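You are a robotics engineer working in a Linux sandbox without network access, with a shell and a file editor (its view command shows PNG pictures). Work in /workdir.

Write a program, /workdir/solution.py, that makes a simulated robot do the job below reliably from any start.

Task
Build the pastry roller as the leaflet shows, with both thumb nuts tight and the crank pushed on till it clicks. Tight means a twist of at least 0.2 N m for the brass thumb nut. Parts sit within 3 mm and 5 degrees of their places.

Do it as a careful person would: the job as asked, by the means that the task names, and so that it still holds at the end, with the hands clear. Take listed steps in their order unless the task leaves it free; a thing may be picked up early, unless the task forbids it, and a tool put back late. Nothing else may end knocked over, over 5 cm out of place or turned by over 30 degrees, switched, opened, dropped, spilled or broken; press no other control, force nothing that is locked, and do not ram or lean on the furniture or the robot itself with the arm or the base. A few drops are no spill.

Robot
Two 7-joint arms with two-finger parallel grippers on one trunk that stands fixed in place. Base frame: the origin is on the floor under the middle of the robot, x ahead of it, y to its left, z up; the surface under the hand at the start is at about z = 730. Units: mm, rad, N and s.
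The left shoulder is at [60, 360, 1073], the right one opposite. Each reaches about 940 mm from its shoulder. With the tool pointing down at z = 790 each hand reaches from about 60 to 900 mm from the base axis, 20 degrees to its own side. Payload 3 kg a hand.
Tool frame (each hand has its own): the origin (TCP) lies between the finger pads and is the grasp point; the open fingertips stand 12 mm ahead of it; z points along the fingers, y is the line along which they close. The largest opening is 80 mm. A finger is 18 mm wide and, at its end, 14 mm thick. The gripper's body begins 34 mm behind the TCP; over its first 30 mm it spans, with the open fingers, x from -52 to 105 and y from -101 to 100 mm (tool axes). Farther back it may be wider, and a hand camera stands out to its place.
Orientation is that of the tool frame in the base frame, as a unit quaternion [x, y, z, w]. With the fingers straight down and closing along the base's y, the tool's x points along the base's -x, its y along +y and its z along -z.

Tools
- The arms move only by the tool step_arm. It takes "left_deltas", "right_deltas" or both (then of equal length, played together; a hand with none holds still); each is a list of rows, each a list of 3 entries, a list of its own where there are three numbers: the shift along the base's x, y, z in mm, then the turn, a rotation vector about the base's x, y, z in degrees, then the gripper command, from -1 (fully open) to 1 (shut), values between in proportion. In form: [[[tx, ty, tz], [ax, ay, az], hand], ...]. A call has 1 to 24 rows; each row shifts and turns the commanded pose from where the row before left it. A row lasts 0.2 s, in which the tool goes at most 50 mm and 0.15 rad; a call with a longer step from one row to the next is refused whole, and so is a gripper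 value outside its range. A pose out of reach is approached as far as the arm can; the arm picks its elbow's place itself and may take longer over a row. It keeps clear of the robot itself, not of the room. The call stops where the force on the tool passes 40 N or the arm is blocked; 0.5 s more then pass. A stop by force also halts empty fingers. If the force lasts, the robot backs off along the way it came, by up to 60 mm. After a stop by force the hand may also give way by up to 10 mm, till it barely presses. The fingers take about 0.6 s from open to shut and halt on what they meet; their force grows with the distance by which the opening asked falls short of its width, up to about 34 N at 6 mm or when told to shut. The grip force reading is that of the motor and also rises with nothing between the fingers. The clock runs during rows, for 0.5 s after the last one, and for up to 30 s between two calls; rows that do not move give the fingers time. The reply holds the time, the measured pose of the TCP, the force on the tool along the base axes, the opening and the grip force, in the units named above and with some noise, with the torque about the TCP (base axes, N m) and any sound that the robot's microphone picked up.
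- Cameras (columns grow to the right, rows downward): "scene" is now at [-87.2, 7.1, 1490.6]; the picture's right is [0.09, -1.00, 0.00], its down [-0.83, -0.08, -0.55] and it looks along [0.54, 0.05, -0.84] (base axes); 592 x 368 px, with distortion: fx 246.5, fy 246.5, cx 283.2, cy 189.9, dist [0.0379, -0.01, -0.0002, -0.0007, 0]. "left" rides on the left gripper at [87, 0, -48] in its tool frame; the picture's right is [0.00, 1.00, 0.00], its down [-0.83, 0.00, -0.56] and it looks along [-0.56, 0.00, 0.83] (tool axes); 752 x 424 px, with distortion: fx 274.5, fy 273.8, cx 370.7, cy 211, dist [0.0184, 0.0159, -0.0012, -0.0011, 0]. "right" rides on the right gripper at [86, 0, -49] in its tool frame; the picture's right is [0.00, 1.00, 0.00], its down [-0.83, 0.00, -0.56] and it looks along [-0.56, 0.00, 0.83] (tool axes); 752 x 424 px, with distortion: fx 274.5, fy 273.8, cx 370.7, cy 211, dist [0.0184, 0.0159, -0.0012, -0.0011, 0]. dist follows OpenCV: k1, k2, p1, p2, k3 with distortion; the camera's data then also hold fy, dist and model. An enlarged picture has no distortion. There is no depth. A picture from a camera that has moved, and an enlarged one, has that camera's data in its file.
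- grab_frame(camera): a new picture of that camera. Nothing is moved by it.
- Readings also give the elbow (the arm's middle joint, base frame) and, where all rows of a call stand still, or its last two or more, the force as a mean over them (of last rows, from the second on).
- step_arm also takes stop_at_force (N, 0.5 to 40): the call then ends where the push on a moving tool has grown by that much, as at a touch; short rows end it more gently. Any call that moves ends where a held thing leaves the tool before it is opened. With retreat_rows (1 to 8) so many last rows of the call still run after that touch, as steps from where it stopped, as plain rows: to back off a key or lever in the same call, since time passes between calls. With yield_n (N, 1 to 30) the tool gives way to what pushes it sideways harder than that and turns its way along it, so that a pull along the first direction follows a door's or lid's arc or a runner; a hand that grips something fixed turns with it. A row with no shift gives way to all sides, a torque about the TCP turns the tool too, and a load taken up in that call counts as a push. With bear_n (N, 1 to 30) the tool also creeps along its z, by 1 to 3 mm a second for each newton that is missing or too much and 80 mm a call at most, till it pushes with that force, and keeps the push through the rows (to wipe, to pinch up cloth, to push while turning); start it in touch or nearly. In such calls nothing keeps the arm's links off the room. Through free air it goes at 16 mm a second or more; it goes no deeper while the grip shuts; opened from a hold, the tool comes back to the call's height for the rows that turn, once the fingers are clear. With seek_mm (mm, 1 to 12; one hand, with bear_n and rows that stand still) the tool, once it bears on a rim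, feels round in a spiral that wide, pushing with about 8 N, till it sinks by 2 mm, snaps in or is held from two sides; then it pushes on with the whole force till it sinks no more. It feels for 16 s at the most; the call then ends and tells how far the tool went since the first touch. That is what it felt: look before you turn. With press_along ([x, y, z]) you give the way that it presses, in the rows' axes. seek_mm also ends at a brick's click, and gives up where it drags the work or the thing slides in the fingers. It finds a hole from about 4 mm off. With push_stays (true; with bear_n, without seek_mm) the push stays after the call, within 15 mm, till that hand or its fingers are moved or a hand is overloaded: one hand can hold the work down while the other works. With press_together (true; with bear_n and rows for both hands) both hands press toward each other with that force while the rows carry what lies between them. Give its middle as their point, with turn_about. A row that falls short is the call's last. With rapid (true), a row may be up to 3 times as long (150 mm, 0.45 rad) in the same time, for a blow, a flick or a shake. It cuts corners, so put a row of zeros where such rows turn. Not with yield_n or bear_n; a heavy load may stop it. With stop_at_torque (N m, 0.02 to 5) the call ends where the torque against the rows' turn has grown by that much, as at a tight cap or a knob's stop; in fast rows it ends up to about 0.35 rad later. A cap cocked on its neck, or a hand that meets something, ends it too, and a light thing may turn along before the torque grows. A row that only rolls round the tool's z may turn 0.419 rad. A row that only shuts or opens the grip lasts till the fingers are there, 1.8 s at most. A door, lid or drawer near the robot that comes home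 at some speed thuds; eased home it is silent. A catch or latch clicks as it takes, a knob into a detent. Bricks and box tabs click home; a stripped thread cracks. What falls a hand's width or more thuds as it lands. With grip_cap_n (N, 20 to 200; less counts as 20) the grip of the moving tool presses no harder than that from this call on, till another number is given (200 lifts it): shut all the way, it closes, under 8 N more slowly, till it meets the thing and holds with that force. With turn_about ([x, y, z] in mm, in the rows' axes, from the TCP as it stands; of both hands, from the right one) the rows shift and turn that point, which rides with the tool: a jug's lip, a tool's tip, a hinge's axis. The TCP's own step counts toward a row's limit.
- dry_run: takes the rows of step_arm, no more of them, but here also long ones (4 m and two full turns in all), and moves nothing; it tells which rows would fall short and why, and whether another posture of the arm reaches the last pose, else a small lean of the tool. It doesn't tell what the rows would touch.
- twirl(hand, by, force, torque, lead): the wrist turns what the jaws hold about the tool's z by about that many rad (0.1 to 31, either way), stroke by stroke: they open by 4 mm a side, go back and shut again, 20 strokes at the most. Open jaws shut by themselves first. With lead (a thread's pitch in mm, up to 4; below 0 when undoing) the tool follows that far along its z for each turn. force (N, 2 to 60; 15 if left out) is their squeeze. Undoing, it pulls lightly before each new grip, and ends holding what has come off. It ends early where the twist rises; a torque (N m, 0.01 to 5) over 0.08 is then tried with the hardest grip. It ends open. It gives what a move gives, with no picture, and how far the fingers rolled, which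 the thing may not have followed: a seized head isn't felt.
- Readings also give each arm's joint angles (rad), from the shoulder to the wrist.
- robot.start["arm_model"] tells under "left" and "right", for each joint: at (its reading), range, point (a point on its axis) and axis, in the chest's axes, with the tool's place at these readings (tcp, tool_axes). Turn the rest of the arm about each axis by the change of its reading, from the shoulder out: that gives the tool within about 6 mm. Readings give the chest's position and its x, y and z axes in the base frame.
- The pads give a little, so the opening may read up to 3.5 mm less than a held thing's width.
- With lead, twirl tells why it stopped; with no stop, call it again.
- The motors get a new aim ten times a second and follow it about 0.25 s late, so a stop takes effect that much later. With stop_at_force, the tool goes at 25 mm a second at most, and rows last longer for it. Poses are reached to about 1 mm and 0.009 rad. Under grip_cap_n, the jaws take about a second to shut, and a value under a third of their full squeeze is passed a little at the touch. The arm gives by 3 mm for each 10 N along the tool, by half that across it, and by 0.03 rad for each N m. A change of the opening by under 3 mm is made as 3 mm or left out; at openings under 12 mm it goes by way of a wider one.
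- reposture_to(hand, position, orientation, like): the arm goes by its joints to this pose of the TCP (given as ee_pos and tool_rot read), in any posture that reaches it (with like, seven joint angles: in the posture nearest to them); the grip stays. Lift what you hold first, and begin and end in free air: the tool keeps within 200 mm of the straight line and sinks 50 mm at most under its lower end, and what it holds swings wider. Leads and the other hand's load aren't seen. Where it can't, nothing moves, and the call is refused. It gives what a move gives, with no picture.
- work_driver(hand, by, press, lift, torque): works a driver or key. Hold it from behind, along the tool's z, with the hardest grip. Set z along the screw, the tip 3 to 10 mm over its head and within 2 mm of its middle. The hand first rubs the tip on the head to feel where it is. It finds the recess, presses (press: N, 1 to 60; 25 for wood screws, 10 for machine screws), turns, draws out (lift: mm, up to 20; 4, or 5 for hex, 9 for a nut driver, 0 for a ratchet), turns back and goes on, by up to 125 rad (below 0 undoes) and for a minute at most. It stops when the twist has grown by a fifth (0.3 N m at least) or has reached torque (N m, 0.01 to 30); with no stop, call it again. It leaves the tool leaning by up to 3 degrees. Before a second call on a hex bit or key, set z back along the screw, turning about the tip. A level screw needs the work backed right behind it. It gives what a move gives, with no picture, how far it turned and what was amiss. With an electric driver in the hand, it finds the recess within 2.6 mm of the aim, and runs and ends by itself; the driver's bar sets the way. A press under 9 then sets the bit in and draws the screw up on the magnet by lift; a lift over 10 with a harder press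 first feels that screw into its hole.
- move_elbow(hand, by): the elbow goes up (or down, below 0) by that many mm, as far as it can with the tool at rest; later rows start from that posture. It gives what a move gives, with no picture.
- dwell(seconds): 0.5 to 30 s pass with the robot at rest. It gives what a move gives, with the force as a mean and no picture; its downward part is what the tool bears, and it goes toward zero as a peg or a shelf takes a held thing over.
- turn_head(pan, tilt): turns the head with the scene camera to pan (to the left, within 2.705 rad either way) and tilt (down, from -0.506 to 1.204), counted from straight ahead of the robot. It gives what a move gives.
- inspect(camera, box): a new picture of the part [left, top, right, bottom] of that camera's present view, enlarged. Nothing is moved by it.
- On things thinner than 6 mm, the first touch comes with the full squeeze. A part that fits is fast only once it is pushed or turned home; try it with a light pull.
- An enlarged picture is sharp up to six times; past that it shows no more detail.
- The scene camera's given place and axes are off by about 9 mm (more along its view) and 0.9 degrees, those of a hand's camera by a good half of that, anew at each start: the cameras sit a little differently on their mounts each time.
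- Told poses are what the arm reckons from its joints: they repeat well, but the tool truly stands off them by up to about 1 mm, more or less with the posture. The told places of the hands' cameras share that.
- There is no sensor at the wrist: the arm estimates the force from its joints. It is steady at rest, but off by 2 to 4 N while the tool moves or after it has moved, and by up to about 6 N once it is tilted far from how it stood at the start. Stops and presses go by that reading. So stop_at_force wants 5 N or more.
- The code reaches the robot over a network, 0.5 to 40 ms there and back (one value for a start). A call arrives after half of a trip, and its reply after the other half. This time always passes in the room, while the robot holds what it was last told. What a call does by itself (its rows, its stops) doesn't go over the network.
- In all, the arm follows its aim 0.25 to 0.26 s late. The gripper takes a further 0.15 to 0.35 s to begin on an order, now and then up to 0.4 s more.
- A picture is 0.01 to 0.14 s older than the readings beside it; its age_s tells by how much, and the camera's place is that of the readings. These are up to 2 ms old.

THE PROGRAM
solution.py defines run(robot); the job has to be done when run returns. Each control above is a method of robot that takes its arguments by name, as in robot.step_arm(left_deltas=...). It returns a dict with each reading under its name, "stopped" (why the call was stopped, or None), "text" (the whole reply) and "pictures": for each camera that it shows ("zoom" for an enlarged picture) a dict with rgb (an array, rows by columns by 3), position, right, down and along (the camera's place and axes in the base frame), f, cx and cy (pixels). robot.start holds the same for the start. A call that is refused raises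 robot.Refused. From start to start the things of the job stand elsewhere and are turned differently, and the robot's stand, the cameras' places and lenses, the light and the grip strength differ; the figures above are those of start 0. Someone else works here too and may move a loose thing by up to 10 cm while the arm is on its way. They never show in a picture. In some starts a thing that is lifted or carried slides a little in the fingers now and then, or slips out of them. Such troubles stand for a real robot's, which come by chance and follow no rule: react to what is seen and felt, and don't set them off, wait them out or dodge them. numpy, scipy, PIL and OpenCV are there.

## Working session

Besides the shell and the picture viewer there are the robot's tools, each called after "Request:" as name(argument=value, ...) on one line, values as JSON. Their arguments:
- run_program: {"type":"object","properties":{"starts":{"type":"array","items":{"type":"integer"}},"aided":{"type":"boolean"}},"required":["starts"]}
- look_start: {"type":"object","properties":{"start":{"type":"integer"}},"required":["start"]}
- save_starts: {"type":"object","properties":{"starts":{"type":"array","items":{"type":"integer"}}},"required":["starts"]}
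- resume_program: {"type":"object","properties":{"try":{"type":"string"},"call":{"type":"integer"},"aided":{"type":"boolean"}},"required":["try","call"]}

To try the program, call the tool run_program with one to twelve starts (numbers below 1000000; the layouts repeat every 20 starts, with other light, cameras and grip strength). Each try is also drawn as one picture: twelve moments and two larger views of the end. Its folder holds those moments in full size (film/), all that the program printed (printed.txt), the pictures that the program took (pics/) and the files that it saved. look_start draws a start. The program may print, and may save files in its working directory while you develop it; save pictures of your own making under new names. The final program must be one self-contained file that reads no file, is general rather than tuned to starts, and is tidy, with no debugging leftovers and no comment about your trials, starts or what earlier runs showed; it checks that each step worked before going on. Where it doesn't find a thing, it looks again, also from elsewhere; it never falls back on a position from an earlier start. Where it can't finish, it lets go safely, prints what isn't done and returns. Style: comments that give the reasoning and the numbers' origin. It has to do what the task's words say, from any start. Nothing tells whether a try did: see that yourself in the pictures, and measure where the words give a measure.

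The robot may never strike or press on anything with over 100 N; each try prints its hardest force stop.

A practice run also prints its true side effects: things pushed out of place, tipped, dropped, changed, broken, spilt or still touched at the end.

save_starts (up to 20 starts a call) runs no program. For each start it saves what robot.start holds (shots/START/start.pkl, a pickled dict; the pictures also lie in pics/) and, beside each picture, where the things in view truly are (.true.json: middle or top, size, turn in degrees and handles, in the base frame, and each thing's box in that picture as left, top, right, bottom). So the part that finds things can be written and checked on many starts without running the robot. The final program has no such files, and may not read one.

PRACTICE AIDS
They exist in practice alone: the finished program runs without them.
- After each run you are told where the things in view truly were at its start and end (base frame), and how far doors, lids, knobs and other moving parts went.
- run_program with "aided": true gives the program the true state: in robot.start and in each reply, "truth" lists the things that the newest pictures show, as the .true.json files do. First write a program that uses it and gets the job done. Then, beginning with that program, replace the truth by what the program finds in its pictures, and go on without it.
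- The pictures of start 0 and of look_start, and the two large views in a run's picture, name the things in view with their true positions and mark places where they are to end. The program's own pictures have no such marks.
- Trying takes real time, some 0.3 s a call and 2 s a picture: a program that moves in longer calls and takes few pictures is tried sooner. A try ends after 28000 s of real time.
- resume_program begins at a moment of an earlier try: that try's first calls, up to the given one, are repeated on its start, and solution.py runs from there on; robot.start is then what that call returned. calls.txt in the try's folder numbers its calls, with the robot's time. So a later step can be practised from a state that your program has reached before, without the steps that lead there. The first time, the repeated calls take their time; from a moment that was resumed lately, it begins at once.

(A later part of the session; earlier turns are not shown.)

```bash
cd /workdir; ls; wc -l src/*.py; ls dev; cat dev/build.py; cat dev/mk.sh
```

```text
dev
pics
runs
shots
solution.py
src
start0
   207 src/10_geometry.py
   173 src/20_things.py
   207 src/30_fit.py
   216 src/40_find.py
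   107 src/45_world.py
    75 src/50_arm.py
   322 src/60_hand.py
   275 src/70_plan.py
   461 src/80_job.py
  2043 total
build.py
cal.pkl
data.py
ed.py
gen.py
h0.py
h1.py
ikfit.py
layouts.py
lg.sh
measure.py
mk.sh
mock.py
mont.py
press.py
shapefit.py
shapes2.py
stats.py
t_arm.py
t_col.py
t_find.py
t_lay.py
t_load.py
t_loc.py
t_nut.py
t_parts.py
t_plan.py
t_reach.py
t_show.py
t_why.py
tr.py
util.py
worlds
x_collect.py
x_drop.py
x_ease.py
x_g.py
x_log.py
import glob,sys
def core(upto='99'):
    return ''.join(open(f).read()+'\n' for f in sorted(glob.glob('/workdir/src/*.py')) if f.split('/')[-1][:2]<=upto)
if __name__=='__main__':
    upto=sys.argv[1] if len(sys.argv)>1 else '99'
    s=core(upto)+''.join(open(f).read() for f in sys.argv[2:])
    open('/workdir/solution.py','w').write(s.rstrip()+'\n'); compile(s,'solution.py','exec'); print(len(s.splitlines()),'lines')
#!/bin/bash
# mk.sh [run call [until]] : development build, optionally from a checkpoint
cd /workdir; python dev/build.py 99 dev/x_log.py
if [ -n "$1" ]; then d=$(ls -d /workdir/runs/$1* | head -1); echo "DEV['ckpt']=('$d/dev.pkl',$2)" >> solution.py; fi
if [ -n "$3" ]; then echo "DEV['until']='$3'" >> solution.py; fi
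```

```bash
cd /workdir; cat src/70_plan.py
```

```text
# ---------------------------------------------------------------- the leaflet's steps, and plans for them


class Step:
    """One part's place, in the base's frame.

    places: the poses that count as in place. way: the side from which the part comes in.
    hover: how far out on that side it is clear of the roller. let_go: how far out it may be let go.
    """

    def __init__(self, kind, side, places, hover, let_go, way=Z):
        self.kind, self.name, self.thing, self.done = kind, f"{side} {kind.name}".strip(), None, False
        self.places = np.array([place @ twin for place in places for twin in kind.twins])
        self.hover, self.let_go, self.way = hover, let_go, way
        # A long part hides the base from the camera, so it is lined up from 75 mm nearer the robot.
        self.peek = -75 * X * (kind in (WOOD, STEEL, PLATE))
        # The fingers want room to open, and past a lean of 35 degrees the camera is too low to line a part up.
        # The crank can't have that much: it is held close beside the top plate, by a hand that leans about so far.
        self.spare, self.most_lean = (0, 43) if kind is CRANK else (12, 35)
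        self.tried = None       # the hand that last brought a part to it

    def outward(self, world):
        return world.base.pose[:3, :3] @ self.way

    def miss(self, pose, world):
        """How far a part is out along its way and off to the side, in mm, and by how many degrees it is askew."""
        local = inverse(world.base.pose) @ pose
        off = local[:3, 3] - self.places[0, :3, 3]
        axes = [self.kind.axis] if self.kind.axis is not None else [X, Y]
        askew = min(max(angle(local[:3, :3] @ a, place[:3, :3] @ a) for a in axes) for place in self.places)
        return off @ self.way, np.linalg.norm(np.cross(off, self.way)), askew

    def swings(self, world):
        """The poses that the part can have at its place; only the crank has more than one."""
        turns = range(0, 360, 3) if self.kind is CRANK else [0]
        return world.base.pose @ self.places[0] @ np.array([frame(R=turn(Y, degrees)) for degrees in turns])

    def region(self, world):
        """Points that span the room in which the part may be, at its place or on the last 25 mm to it."""
        swings = self.swings(world)[::10]
        return carry(np.vstack([swings, shifted(swings, 25 * self.outward(world))]), self.kind.shape.skin).reshape(-1, 3)

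    def sought(self, views, world):
        """The pose, at the place or on the way to it, that fits the pictures best, and the share of its edges there."""
        shape, others, base = self.kind.shape, world.solids(self.thing), world.base.pose
        place = max(self.swings(world), key=lambda T: explained(shape, T, support(shape, T, views, others, 4), views, others))
        poses = shifted(place, np.arange(0, self.hover - 13, 2.0)[:, None] * self.outward(world))
        pose = max(poses, key=lambda T: support(shape, T, views, others, 2.5))
        trust = np.where(np.r_[self.way, self.way] == 0, (0.7, 0.7, 0.7, 2, 2, 2), 4)
        # The wider reach is for a base whose place was told by the other arm, up to 3 mm off.
        fits = [fit(shape, pose, views, reaches, trust, others, base[:3, :3]) for reaches in ((3, 2, 1.5), (6, 4, 3, 2, 1.5))]
        return fits[0] if fits[0][1] > self.kind.clear else max(fits, key=lambda f: f[1])

    def stages(self, tools, world):
        """Where the tool lines the part up, and its way in."""
        shifts = [self.peek + self.hover * self.way] + [out * self.way for out in span(self.hover, self.let_go, 20)]
        return [shifted(tools, world.base.pose[:3, :3] @ shift) for shift in shifts]


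def leaflet_steps():
    """The steps in the leaflet's order; the two of one picture come in either order."""
    over_rods = LONG_ROD + 13

    def blocks(kind, bottom):
        # 15 mm down both rods a block can only slide home; the hand can't follow it there for the rods.
        middle = bottom + kind.shape.skin[:, 2].max()
        return [Step(kind, side, [frame((0, y, middle), turn(Z, 90))], over_rods - bottom, SHORT_ROD - 15 - bottom)
                for side, y in (("left", 70), ("right", -70))]

    def between(kind, axle):
        return [Step(kind, "", [frame((0, 0, axle))], over_rods + 20 - axle, 1)]

    wood, steel, plate = BASE_TOP + 28, BASE_TOP + 28 + 41.5, BASE_TOP + 28 + 41.5 + 26
    # A nut slips 9 mm over the rod's tip before its thread takes, 11 mm short of the plate.
    nuts = [Step(NUT, side, [frame((x, y, plate + 15.5))], over_rods - plate - 5.5, 12)
            for side, x, y in (("left", -20, 70), ("right", 20, -70))]
    # The crank goes 17.5 mm over the shaft. It is put on with its arm raised, so that the finger on the roller's side
    # clears the frame. One that lay upside down is brought with its arm toward the robot.
    raised = [frame((0, -86, steel), turn(Y, -degrees)) for degrees in (65, 68, 71, 190, 192)]
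    return [blocks(SEAT, BASE_TOP), between(WOOD, wood), blocks(SPACER, wood), between(STEEL, steel), blocks(COVER, steel),
            [Step(PLATE, "", [frame((0, 0, plate))], over_rods - plate, 1)], nuts, [Step(CRANK, "", raised, 26, 4, -Y)]]


QUARTER = 30.0      # the cost of taking and laying a thing once more, as for a quarter turn; no awkward posture costs as much
LOTS = np.random.default_rng(0)
TIPS = Box((-9, 9), (-14.5, 14.5), (0, 12)).corners()       # the shut fingers' ends


class Way:
    """A way to take a thing, and, once planned, the step that it goes to or None if it is only laid elsewhere.

    tool: the pose in which the fingers shut, in the thing's frame.
    """

    BACK = 45       # mm before the grasp, where the hand looks once more

    def __init__(self, hand, thing, grasp, tool, opening, posture, cost):
        self.hand, self.thing, self.grasp, self.tool = hand, thing, grasp, tool
        self.opening, self.posture, self.cost, self.step = opening, posture, cost, None


def free_ways(hand, thing, grasps, tools, opening, without):
    q, cost = hand.straight([backed(tools, d) for d in (Way.BACK, 20, 0)], opening, without)
    return [Way(hand, thing, grasp, inverse(thing.pose) @ tool, opening, posture, c + grasp.cost)
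            for grasp, tool, posture, c in zip(grasps, tools, q, cost) if c < np.inf]


def square_ways(hand, thing):
    """The ways that leave the thing where it lies till it is lifted; the jaws open less where there is little room."""
    ways = []
    for width, spare in itertools.product({g.width for g in thing.kind.grasps}, (16, 8)):
        found = {way.grasp for way in ways}
        if grasps := [g for g in thing.kind.grasps if g.width == width and g not in found]:
            ways += free_ways(hand, thing, grasps, thing.pose @ np.array([g.pose for g in grasps]), width + spare, thing)
    for way in ways:
        way.cost += way.opening - way.grasp.width < 16
    return ways


def rough_ways(hand, thing):
    """For a tight spot: the jaws come askew, tilted or off to one side, and in shutting draw the thing in between them.

    So many ways are possible that some are drawn by lot, and others at each new try.
    """
    usable = [g for g in thing.kind.grasps if lean_of(thing.pose @ g.pose) < Hand.LEAN and abs(thing.pose[2] @ g.pose[:, 1]) < 0.3]
    shape, world, by_opening = thing.kind.shape, hand.world, {}
    pad = grid(np.arange(-7.0, 8, 2), np.arange(-6.0, 11, 2), 0).reshape(-1, 3)[:, [0, 2, 1]]       # less 2 mm at its edges
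    for grasp in LOTS.choice(usable, 5000) if usable else ():
        skew, tilt, x, aside, z = LOTS.triangular(-1, 0, 1, 5) * (60, 25, 10, 12, 10)
        held = thing.pose @ grasp.pose @ frame((x, 0, z))
        tool = frame(held[:3, 3], turn(Z, skew) @ held[:3, :3]) @ frame((0, aside, 0), turn(X, tilt))
        near = carry(inverse(tool), thing.skin)
        opening = 4 * math.ceil(np.abs(near[np.abs(near[:, 0]) < 14, 1]).max(initial=0) / 2 + 1.5)
        tips = carry(tool, TIPS + np.sign(TIPS) * Y * opening / 2)
        held, tool = shifted(np.array([held, tool]), max(0, (world.ground(tips, 4) - tips[:, 2]).max() + Hand.ROOM + 0.2) * Z)
        held = inverse(thing.pose) @ held
        if opening <= 80 and shape.distance(carry(held, pad + grasp.width / 2 * Y)).min() < 0.1:
            # The pads turn a thing the more readily the thinner it is.
            worse = abs(skew) * grasp.width / 300 + (abs(tilt) + abs(aside)) / 10 + np.linalg.norm((held - grasp.pose)[:3, 3]) / 3
            by_opening.setdefault(opening, []).append((Grasp(held, grasp.width, grasp.cost + QUARTER + worse), tool))
    ways = [way for opening, some in by_opening.items()
            for way in free_ways(hand, thing, [grasp for grasp, _ in some], np.array([tool for _, tool in some]), opening, None)]
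    drawn = lambda way: Thing(thing.kind, thing.pose @ way.tool @ inverse(way.grasp.pose))
    return [way for way in sorted(ways, key=lambda way: way.cost)[:200] if not world.overlaps(drawn(way), thing)]


def gets_shut_in(hands, thing):
    """Whether a hand can get at a thing now, but could do so no longer, or only roughly, beside the finished roller."""
    world = hands[0].world
    for find in (square_ways, rough_ways) if np.linalg.norm(thing.place - world.base.place) < 280 else ():
        if any(find(hand, thing) for hand in hands):
            world.things.append(Thing(FRAME, world.base.pose))
            shut_in = not any(find(hand, thing) for hand in hands)
            world.things.pop()
            return shut_in
    return False


def cheapest(hand, tools, costs, openings, stages, without=None, most_lean=Hand.LEAN):
    """Of many tool poses, with costs so far, the best for a straight move: its index, first posture and whole cost."""
    leans = lean_of(tools)
    least = costs + (leans / 25) ** 2
    order = [k for k in least.argsort() if leans[k] < most_lean]
    best = (None, None, np.inf)
    for chunk in (np.array(order[k:k + 96]) for k in range(0, min(len(order), 2000), 96)):
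        if least[chunk[0]] + 1 > best[2]:
            break
        for opening in set(openings[chunk]):
            some = chunk[openings[chunk] == opening]
            q, cost = hand.straight(stages(tools[some]), opening, without)
            k = (cost + costs[some]).argmin()
            if cost[k] + costs[some[k]] < best[2]:
                best = some[k], q[k], cost[k] + costs[some[k]]
    return best


def plan_seating(hand, step, grasps, costs, without=None):
    """The best of these grasps for putting a part in: its index, the part's place, the posture before it, the cost."""
    world, n = hand.world, len(step.places)
    tools = (world.base.pose @ step.places)[None] @ np.array([g.pose for g in grasps])[:, None]
    openings = np.repeat([g.width + step.spare for g in grasps], n)
    k, q, cost = cheapest(hand, tools.reshape(-1, 4, 4), np.repeat(costs, n), openings,
                          lambda T: step.stages(T, world), without, step.most_lean)
    return (None, None, None, cost) if k is None else (k // n, step.places[k % n], q, cost)


def free_spots(world, thing):
    """A few roomy spots on the board, well within both arms' reach; the rollers' chocks take up its left end."""
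    radius = thing.kind.shape.radius
    spots = carry(world.board, grid(span(radius - 165, 165 - radius, 25), span(radius - 395, 170 - radius, 25), 0).reshape(-1, 3))
    spots[:, 2] = BOARD_TOP
    skins = np.vstack([t.skin[::4] for t in world.things if t is not thing] + world.taken_spots)
    room = np.linalg.norm(spots[:, None, :2] - skins[:, :2], axis=2).min(1) - radius
    cost = np.where(room > 5, 60 / np.clip(room, 5, 100), np.inf) + np.linalg.norm(spots[:, :2] - (500, -150), axis=1) / 200
    chosen = []
    while len(chosen) < 4 and cost.min() < np.inf:
        chosen.append((spots[cost.argmin()], cost.min()))
        cost[np.linalg.norm(spots - chosen[-1][0], axis=1) < 70] = np.inf
    return chosen


def plan_laying(hand, thing, step, grasps, costs, unlike=()):
    """The best of these grasps for laying a thing down as near as can be to how it is built in, and unlike some poses.

    Returns the grasp's index, the thing's pose, the posture over it and the cost.
    """
    kind, world, lies = thing.kind, hand.world, [[], [], [], []]
    rests = {(rest @ twin)[2].round(2).tobytes(): rest @ twin for rest, _ in kind.rests for twin in kind.twins}.values()
    corners = {width: hand_probes(width + 12) for width in {grasp.width for grasp in grasps}}
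    for (k, grasp), rest, tilt in itertools.product(enumerate(grasps), rests, (0, -10, 10)):
        # Let go 10 degrees off, a block or a nut still drops on the face that is down.
        R = turn(rest[:3, :3] @ grasp.pose[:3, 1], tilt) @ rest[:3, :3]
        lie = frame(-(kind.shape.skin @ R[2]).min() * Z, R)
        lean = lean_of(lie @ grasp.pose)
        if lean < Hand.LEAN:
            # Where the hand would touch down first, the thing is let go over the board; from more than 5 mm it may
            # land in any way, which is rated worse than any number of quarter turns that are still wanting.
            drop = max(0, Hand.ROOM + 0.2 - carry(lie @ grasp.pose, corners[grasp.width])[:, 2].min())
            quarters = round(1 - (step.places[:, 2, :3] @ rest[2, :3]).max()) if drop < 5 else 3
            cost = costs[k] + QUARTER * quarters + abs(tilt) / 10 + drop / 3
            lies[quarters].append((cost + (lean / 25) ** 2, cost, k, shifted(lie, drop * Z)))
    lies = [lie[1:] for some in lies for lie in sorted(some, key=lambda lie: lie[0])[:7]]
    options = [(cost + extra, k, frame(spot, turn(Z, yaw)) @ lie)
               for (spot, extra), (cost, k, lie), yaw in itertools.product(free_spots(world, thing), lies, range(0, 360, 20))]
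    if not options:
        return None, None, None, np.inf
    costs, ks, poses = map(np.array, zip(*options))
    # Turned as it will be built in, it needs the least of the wrist afterwards.
    costs += 1.5 - np.einsum("aij,bij->ab", poses[:, :3, :3], step.places[:, :3, :3]).max(1) / 2
    for other in unlike:
        costs += 1.5 * (np.linalg.norm((poses - other)[:, :2, 3], axis=1) < 30) + 4 * ((poses * other)[:, :3, :3].sum((1, 2)) > 2.6)
    tools, openings = poses @ np.array([grasps[k].pose for k in ks]), np.array([grasps[k].width + 12 for k in ks])
    i, q, cost = cheapest(hand, tools, costs, openings, lambda T: [shifted(T, up * Z) for up in (30, 0)], thing)
    return (None, None, None, cost) if i is None else (ks[i], poses[i], q, cost)


def plan(hands, things, steps, early=False):
    """The best way to get one of the things into one of the steps, or else, or if it is too early for that, nearer to it."""
    ways_by = lambda find: [ways for thing in things for hand in hands if (ways := find(hand, thing))]
    direct, ways = [], ways_by(square_ways) or ways_by(rough_ways)
    for some, step in itertools.product(ways, [] if early else steps):
        if step.kind is CRANK:      # only one grasp bears the push, and only the right arm is on that side
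            some = [w for w in some if w.grasp.cost == 0 and w.hand.side < 0]
        if some:
            k, _, _, cost = plan_seating(some[0].hand, step, [w.grasp for w in some], [w.cost for w in some], some[0].thing)
            if k is not None:
                direct.append((cost, some[k], step))
    if direct:
        cost, way, way.step = min(direct, key=lambda d: d[0])
        way.cost = cost
        return way
    aside = [(*plan_laying(some[0].hand, some[0].thing, steps[0], [w.grasp for w in some], [w.cost for w in some]), some) for some in ways]
    k, _, _, cost, some = min(aside, key=lambda a: a[3], default=(None,) * 5)
    if k is None:
        raise Trouble(f"no hand can get at the {steps[0].kind.name}")
    some[k].cost = cost + QUARTER
    return some[k]


def plan_aside(hand, step):
    """Where to lay the held thing such that it is well taken from there: its pose, and the posture over it."""
    thing, options = hand.held, []
    for _ in range(6):
        k, pose, q, cost = plan_laying(hand, thing, step, [hand.grasp], [0], [option[1] for option in options])
        if k is None:
            raise Trouble(f"there is no spot to lay the {thing.kind.name} on")
        try:
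            then = plan([hand, hand.other], [Thing(thing.kind, laid_flat(thing.kind, pose, hand.world))], [step]).cost
        except Trouble:
            then = np.inf
        options.append((cost + then, pose, q))
        if then < QUARTER:
            break
    return min(options, key=lambda option: option[0])[1:]
```

```bash
cd /workdir; cat src/80_job.py
```

```text
# ---------------------------------------------------------------- the job


class Job:
    def __init__(self, robot):
        self.world, readings = World(), dict(robot.start)
        self.hands = self.left, self.right = [Hand(robot, name, readings, self.world) for name in ("left", "right")]
        self.left.other, self.right.other = self.right, self.left
        self.groups, self.surveys = leaflet_steps(), 0

    def todo(self, kind=None):
        return [step for steps in self.groups for step in steps if not step.done and kind in (None, step.kind)]

    # ---- getting to know the bench

    def rise(self):
        """Up over the leaflet's top, which is at 995."""
        for hand in self.hands:
            hand.move(shifted(hand.aim, (-40, 0, 1110 - hand.aim[2, 3])), 45)

    def overview(self, x, y):
        views = []
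        for hand in self.hands:
            for lean in (25, -5):
                hand.travel(hand.arm.solve(frame((x, y * hand.side, 1110), downward(0, lean))[None])[0][0])
                views.append(hand.picture())
        return views

    def get_bearings(self, x, y):
        """Find the furniture and the base, and on the base how each camera sits on its mount."""
        world = self.world
        views = self.overview(x, y)
        world.board = find_board(views)
        world.leaflet = find_leaflet(views, world.board)
        world.base = Thing(BASE, find_base(views), True)
        world.things = [world.base]
        for hand in self.hands[::-1]:
            hand.mount[:] = np.eye(4)
            around = hand.views_of(world.base.skin, 8, (220, 340), (34, 20, 5, -10), 9, world.base)
            world.base.pose, edges = calibrate(BASE.shape, world.base.pose, around)
            if edges < SEEN:
                raise Trouble(f"the {hand.name} camera's pictures of the base don't agree")
        world.board = fit(BOARD, world.board, views, (12, 8, 5), FLAT)[0]
        world.leaflet = find_leaflet(views, world.board)

    def survey(self):
        """Find all loose parts anew; every other time from other places, which also reach the bench's far corners."""
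        world, views = self.world, []
        xs, ys = (((-95, 105), (350, 150, -50, -250, -420)), ((-150, 10, 200), (480, 260, 50, -150, -340, -470)))[self.surveys % 2]
        self.surveys += 1
        for k, y in enumerate(ys):
            for x in xs[::1 if k % 2 else -1]:
                views += (self.left if y > 0 else self.right).view_down(carry(world.board, (x, y, 10)), 310, (125, 220))
        follow_base(best_views(views, world.base.place + 150 * Z) or views, world)
        world.things = [t for t in world.things if t.built]
        find_parts(views, world, {kind: kind.count - sum(t.kind is kind for t in world.things) for kind in PARTS})

    def close_views(self, hand, points, kind, thing):
        """Two pictures, by this hand if it can get there, as the other one sees things some 2 mm off."""
        distance = 150 + kind.shape.radius
        return attempt(lambda looking, *how: looking.views_of(points, 2, *how, without=thing),
                       [(hand, (distance,)), (hand.other, (distance,)), (hand, (distance + 80,), (34, 10, -5, -20))])

    def examine(self, hand, thing):
        """A close look from two sides tells how the thing lies."""
        world, kind = self.world, thing.kind
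        views = self.close_views(hand, thing.skin + np.sign(thing.skin - thing.place) * 12, thing.kind, thing)
        pose, edges = locate(kind, carry(thing.pose, kind.patch), 12, views, world, thing)
        # A thing that has been shifted still fits in part, so a poor fit is believed only the second time.
        again = any(np.linalg.norm(pose[:3, 3] - doubt) < 5 for doubt in world.doubts)
        if edges < (SEEN if again else kind.clear):
            world.doubts.append(pose[:3, 3])
            world.things.remove(thing)
            raise Trouble(f"the {kind.name} isn't seen clearly where it was")
        thing.pose, thing.examined = pose, True

    # ---- taking and laying down

    def take(self, way):
        hand, thing, world = way.hand, way.thing, self.world
        hand.set_opening(way.opening)
        hand.travel(way.posture)
        # Someone may have moved it while the arm was on its way.
        pose, edges = fit(thing.kind.shape, thing.pose, [hand.picture(thing.skin)], (5, 3, 2, 1.5), FLAT, world.solids(thing))
        thing.examined = False
        if edges < 0.7 * thing.kind.clear or np.abs(carry(pose, thing.kind.shape.skin) - thing.skin).max() > 5:
            world.things.remove(thing)
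            hand.shunned.append(way.posture)
            raise Trouble(f"the {thing.kind.name} doesn't lie as it did")
        tool = pose @ way.tool
        hand.correct(backed(tool, Way.BACK))
        above = hand.aim
        try:
            if hand.move(backed(above, -Way.BACK), 4, TOUCH):
                raise Trouble(f"the fingers met something beside the {thing.kind.name}")
            hand.set_opening(0)
            # The pads give, so the opening reads up to 3.5 mm short.
            if not -4.5 < hand.read("width") - way.grasp.width < 2:
                raise Trouble(f"the fingers didn't shut on the {thing.kind.name} as planned")
        except Trouble:
            hand.shunned.append(way.posture)
            hand.set_opening(way.opening)
            hand.move(above, 10)
            raise
        world.things.remove(thing)
        hand.held, hand.grip = thing, inverse(way.grasp.pose)
        hand.move(above, 8)

    def fetch(self, things, early=False):
        """Take the one of these like things that is best to take, after a close look at it, and tell the way."""
        choose = lambda things: plan(self.hands, things, self.todo(things[0].kind), early)
        try:
            way = choose(things)
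        except Trouble:
            thing = min(things, key=lambda t: t.examined)
            self.examine(self.left if thing.place[1] > 0 else self.right, thing)
            way = choose(things)
        if not way.thing.examined:
            self.examine(way.hand, way.thing)
            way = choose([way.thing])
        self.take(way)
        return way

    def let_go(self, hand, spare=12):
        thing, hand.held = hand.held, None
        thing.pose = hand.pose @ hand.grip
        hand.set_opening(hand.grasp.width + spare)
        return thing

    def lay_down(self, hand):
        """Lay the held thing on a free spot, as near as can be to how it is built in."""
        pose, q = plan_aside(hand, self.todo(hand.held.kind)[0])
        hand.travel(q)
        above = hand.aim
        if hand.move(shifted(above, -31 * Z), 3, TOUCH) and (above - hand.pose)[2, 3] < 18:
            self.world.taken_spots.append(carry(pose, hand.held.kind.shape.skin))
            hand.move(above, 10)
            raise Trouble(f"something lies where the {hand.held.kind.name} was to be laid")
        thing = self.let_go(hand)
        thing.pose = laid_flat(thing.kind, thing.pose, self.world)
        self.world.things.append(thing)
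        hand.move(above, 10)

    # ---- building in

    def slide_in(self, hand, step, place):
        """Line the part up by eye and bring it in as far as it and the hand go. Tell whether that is far enough."""
        world = self.world
        close = hand.look_at_load([carry(shifted(world.base.pose @ place, (step.hover - 20) * step.outward(world)), step.kind.shape.skin)])
        follow_base([close, hand.picture(world.base.skin)], world, [(step.kind.shape, hand.pose @ hand.grip)])
        here, hover = step.stages(world.base.pose @ place @ inverse(hand.grip), world)[:2]
        if np.abs(gap_between(hand.pose, here) * np.repeat([1, 60], 3)).max() > 10:
            return False        # so large a change is planned anew
        if step.peek.any():
            hand.move(nudged(hand.aim, gap_between(hand.pose, hover)), 10)
        hand.correct(hover)
        depths, outward = np.arange(0, step.hover + 1.0), step.outward(world)
        free = np.cumprod(world.gap(shifted(hover, -depths[:, None] * outward), hand.grasp.width + step.spare) > Hand.ROOM)
        last = min(step.hover + 1 - free.sum(), step.let_go)
        still_out = lambda: step.miss(hand.pose @ hand.grip, world)[0]
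        to_go = step.hover - last
        for _ in range(2):      # it may catch on a long rod, and again on a short one
            if not hand.move(shifted(hand.aim, -to_go * outward), 1.5, CAUGHT) or still_out() < step.let_go + 3:
                break
            # The holes have 0.6 mm of play, less than the pictures may be off.
            before = still_out()
            hand.seek(-outward)
            to_go = still_out() - last
            if to_go < 0:
                hand.move(shifted(hand.aim, -to_go * outward), 3)
            if still_out() < step.let_go + 3 or still_out() > before - 2:
                break
        if step.kind is CRANK:      # the pads fix it along the shaft, and it gets that far only over the shaft
            return still_out() < step.let_go + 3
        # A part that catches on one side tips in the fingers before any force is felt.
        hand.look_at_load()
        out, aside, askew = step.miss(hand.pose @ hand.grip, world)
        return out < step.let_go + 3 and aside < 4 and askew < 5

    def seat(self, hand, step):
        world = self.world
        step.tried, world.clicked = hand, False
        # Seeking only shifts the part; what it can't mend is a wrong turn.
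        for twist in (0, 0, 0.8, -0.8):
            k, place, q, _ = plan_seating(hand, step, [hand.grasp], [0])
            if k is None:
                break
            hand.travel(q)
            start = hand.aim
            try:
                if self.slide_in(hand, step, place @ frame(R=turn(Z, twist))):
                    self.click_on(step) if step.kind is CRANK else self.let_go(hand)
            except Trouble:
                hand.shunned.append(q)
                raise
            finally:
                self.withdraw(hand, step, start)
            if not hand.held:
                return
        raise Trouble(f"the {step.name} doesn't go in as it is held")

    def withdraw(self, hand, step, start):
        """Go back the way the part came; only a crank that has clicked is let go, and left along the fingers."""
        if step.kind is CRANK and hand.held and self.world.clicked:
            self.let_go(hand, 6)
        if step.kind is CRANK and not hand.held:
            hand.move(backed(hand.aim, 60), 10)
        else:
            outward = step.outward(self.world)
            hand.move(shifted(hand.aim, max((start - hand.aim)[:3, 3] @ outward, 0) * outward), 10)

    def seen_in_place(self, hand, step):
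        """The part's pose if it is in its place, or a nut on its rod, else None. A hand close by looks first from there."""
        world, points = self.world, step.region(self.world)
        # A nut waits on its thread's start, and the crank shares the roller's 2 mm of end play.
        most_out = {NUT: step.let_go + 5, CRANK: 4.5}.get(step.kind, 2.5)
        close_by = np.linalg.norm((hand.pose - world.base.pose @ step.places[0])[:3, 3]) < 170
        for near in (True, False) if close_by else (False,):
            views = [hand.picture(points)] if near else self.close_views(hand, points, step.kind, step.thing)
            if not near:        # the part is measured against the base as the same camera sees it
                looking = hand if views[0].mount is hand.mount else hand.other
                follow_base([looking.picture(world.base.skin)], world)
            pose, edges = step.sought(views, world)
            out, aside, askew = step.miss(pose, world)
            if edges > step.kind.clear * (1 if near else 0.9) and out < most_out and aside < 2.5 and askew < 4:
                return pose
        return None

    def confirm(self, hand, step):
        """Tell whether the part is seen in its place, and note it as built in. A nut and the crank have yet to be turned."""
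        pose = self.seen_in_place(hand, step)
        if pose is not None:
            step.done = step.kind not in (NUT, CRANK)
            # The rods hold the other parts closer to their places than a picture tells.
            step.thing = Thing(step.kind, self.world.base.pose @ step.places[0] if step.done else pose, True)
            self.world.things.append(step.thing)
        return pose is not None

    def tighten(self, step):
        """Run the nut down its thread; the twist asked for is half as much again as tight."""
        world, nut = self.world, step.thing
        # 9 mm over the nut's middle the pads span its rim, and their tips pass over the short rod beside it.
        tools = np.array([frame(nut.place + 9 * Z, downward(yaw)) for yaw in range(0, 360, 20)])
        options = []
        for hand in self.hands:
            q, cost = hand.straight([backed(tools, d) for d in (30, 0)], 38, nut)
            cost += np.abs(q[:, 6] - (hand.arm.low[6] + hand.arm.high[6]) / 2) + np.abs(q - hand.read("joint angles")).sum(1) / 4
            options.append((cost.min(), q[cost.argmin()], hand))
        cost, q, hand = min(options, key=lambda o: o[0])
        if cost == np.inf:
            raise Trouble(f"no hand can turn the {step.name}")
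        hand.set_opening(38)
        hand.travel(q)
        tight = False
        try:
            for _ in range(7):
                nut.pose, edges = step.sought([hand.picture(nut.skin)], world)
                if edges < SEEN:
                    raise Trouble(f"the {step.name} isn't seen on its rod")
                down = step.miss(nut.pose, world)[0] < 2.5
                if tight:
                    if not down:
                        raise Trouble(f"the {step.name} is stuck above the plate")
                    return
                upright = frame(nut.place + 9 * Z, downward(heading(-hand.pose[:3, 0])))
                hand.move(upright, 5, TOUCH)
                hand.correct(upright)
                # A light squeeze lets it run freely, but may slip on it once it bears on the plate.
                reply = hand.call("twirl", hand=hand.name, by=31, lead=1.25, torque=0.3, force=30 if down else 15)
                hand.aim, tight = hand.pose, "torque asked for" in (reply["stopped"] or "")
            raise Trouble(f"the {step.name} doesn't get tight")
        finally:
            hand.move(backed(hand.aim, 30), 10)

    def click_on(self, step):
        """Push the crank home while the left hand's shut fingers back the roller's far end, so that the base isn't shoved."""
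        left, right, inward = self.left, self.right, -step.outward(self.world)
        # Leaning out by 20 degrees, they meet the axle's end, 82.5 mm from the middle, with their tips' edge.
        edge = lambda out: frame((0, 82.5 + out, step.places[0, 2, 3]), downward(-90, -20))
        before, close = self.world.base.pose @ np.array([edge(25), edge(7)]) @ frame((9, 0, -12))
        right.stays = True
        try:
            right.move(shifted(right.aim, -2 * inward), 2)      # takes off what push is left from sliding it on
            q, cost = left.straight([before[None], close[None]], 0)
            if cost[0] == np.inf:
                raise Trouble("the left hand can't get at the steel roller's end")
            left.set_opening(0)
            left.travel(q[0])
            left.stays = True
            if left.move(close, 5, CAUGHT):
                raise Trouble("the left hand met something short of the steel roller's end")
            self.press({right: inward, left: -inward})
        finally:
            braced, left.stays, right.stays = left.stays, False, False
            if braced:
                left.move(shifted(left.aim, 20 * inward), 5)

    def press(self, ways):
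        """Close in from both sides by small steps, each time with the hand that pushes less, till it clicks."""
        idle = {hand: hand.read("ft_force") @ way for hand, way in ways.items()}
        pushes = lambda: {hand: idle[hand] - hand.read("ft_force") @ way for hand, way in ways.items()}
        try:
            for _ in range(55):
                weaker = min(ways, key=pushes().get)
                if self.world.clicked or pushes()[weaker] > 36:     # the robot itself stops at 40 N
                    break
                weaker.move(shifted(weaker.aim, 0.8 * ways[weaker]))
        finally:
            for _ in range(14):
                stronger = max(ways, key=pushes().get)
                if pushes()[stronger] < 4:
                    break
                stronger.move(shifted(stronger.aim, -1.2 * ways[stronger]))

    def hang(self, step):
        """The leaflet shows the crank hanging straight down; the bearings' friction may hold it anywhere short of that."""
        behind, side = 19.0, 0      # a first guess: the handle's radius, and 8 mm for the finger's rounded tip
        for _ in range(5):
            self.right.call("dwell", seconds=2)     # for its swinging to die down
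            pose = self.seen_in_place(self.right, step)
            if pose is None:
                raise Trouble("the crank isn't seen on its shaft")
            step.thing.pose = pose
            x, _, z = self.world.base.pose[:3, :3].T @ pose[:3, 0]
            swing = math.degrees(math.atan2(x, -z))
            if abs(swing) < 3:
                return
            # What the last push left wanting is made up for; a degree is about a mm at the handle.
            behind -= side * np.clip(swing, -4, 4)
            side = np.sign(swing)
            self.push_round(step, swing, behind)
        raise Trouble("the crank doesn't come to hang straight")

    def push_round(self, step, swing, behind):
        """Take the handle from that many degrees off the plumb line round to it, with the shut fingers that many mm behind its axis."""
        hand, side = self.right, np.sign(swing)
        hub = self.world.base.pose @ frame(step.places[0, :3, 3])
        # Their circle is 5.5 mm smaller than the handle's, so that the last touch is by the tip, below the finger's taper.
        path = [turn(Y, -degrees) @ (behind * side, -52, -48) for degrees in span(swing + (40 - behind) * side, 0, 15)]
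        leaning = [downward(-90 * np.sign(lean), lean) for lean in (-40, -30, 40, 50, 58)]       # away from the frame
        stages = [np.array([hub @ frame(point, R) for R in leaning]) for point in path]
        q, cost = hand.straight([backed(stages[0], 50)] + stages, 0, step.thing)
        if cost.min() == np.inf:
            raise Trouble("the right hand can't get at the crank's handle")
        hand.set_opening(0)
        hand.travel(q[cost.argmin()])
        try:
            for tools in stages:
                if hand.move(tools[cost.argmin()], 3, TOUCH):
                    break
        finally:
            hand.move(backed(hand.aim, 50), 10)

    def turn_home(self, step):
        """Tighten a nut, or let the crank hang. Unless that is seen to have worked, the part is looked for anew."""
        try:
            (self.tighten if step.kind is NUT else self.hang)(step)
            step.done = True
        finally:
            if not step.done:
                self.world.things.remove(step.thing)
                step.thing = None

    # ---- the steps

    def advance(self, kind):
        """Do the next thing toward building in the parts of a kind."""
        world, steps = self.world, self.todo(kind)
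        for step in steps:
            if step.thing:
                return self.turn_home(step)
        if len(world.loose(kind)) < len(steps):
            self.survey()
        # One that slipped out over its place may have dropped right in; but a crank is on only if it has clicked.
        if world.clicked if kind is CRANK else len(world.loose(kind)) < len(steps):
            if any(self.confirm(step.tried, step) for step in steps if step.tried):
                world.things = [t for t in world.things if t.built or t.kind is not kind]       # the survey may have counted it as loose
                return
        if not world.loose(kind):
            raise Trouble(f"no {kind.name} was found")
        way = self.fetch(world.loose(kind))
        if not way.step:
            return self.lay_down(way.hand)
        self.seat(way.hand, way.step)
        if not self.confirm(way.hand, way.step):
            raise Trouble(f"the {way.step.name} isn't seen in its place")

    def make_room(self):
        """Lay aside the parts for later steps that the growing roller would shut in."""
        self.survey()
        for thing in self.world.loose():
            if thing.kind is not SEAT and gets_shut_in(self.hands, thing):
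                self.lay_down(self.fetch([thing], early=True).hand)

    def went_well(self, action, *arguments):
        """Do something, starting with empty hands. If it goes wrong, say why and get clear."""
        try:
            self.empty_hands()
            action(*arguments)
            return True
        except Trouble as why:
            print(f"Trying again: {why}.")
            self.get_clear()
            return False

    def empty_hands(self):
        for hand in self.hands:
            if hand.held:
                self.lay_down(hand)

    def get_clear(self):
        for hand in self.hands:
            hand.get_clear()

    def build(self):
        self.rise()
        attempt(self.get_bearings, ((450, 200), (400, 120), (520, 280)))
        for _ in range(4):
            if self.went_well(self.make_room):
                break
        for kind in (steps[0].kind for steps in self.groups):
            for _ in range(25):
                if self.world.knocks > 4:
                    raise Trouble("the hands keep running into something that the pictures don't show")
                if self.todo(kind):
                    self.went_well(self.advance, kind)
            if self.todo(kind):
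                return

    def finish(self):
        for _ in range(3):
            self.went_well(self.empty_hands)
        for hand in self.hands:
            if hand.held:       # there was no way to a free spot, so it is set down on whatever is under it
                with contextlib.suppress(Trouble):
                    hand.move(shifted(hand.aim, (TABLE - hand.aim[2, 3]) * Z), 3, TOUCH)
                    self.let_go(hand)
                    hand.move(shifted(hand.aim, 40 * Z), 10)
        self.get_clear()
        todo = ", ".join(step.name for step in self.todo())
        print(f"Not done: {todo}." if todo else "The pastry roller is built.")


def attempt(action, variants):
    for arguments in variants:
        try:
            return action(*arguments)
        except Trouble as why:
            last = why
            print(f"Trying again: {why}.")
    raise last


def run(robot):
    job = Job(robot)
    try:
        job.build()
    except Trouble as why:
        print(f"Giving up: {why}.")
    job.finish()
```

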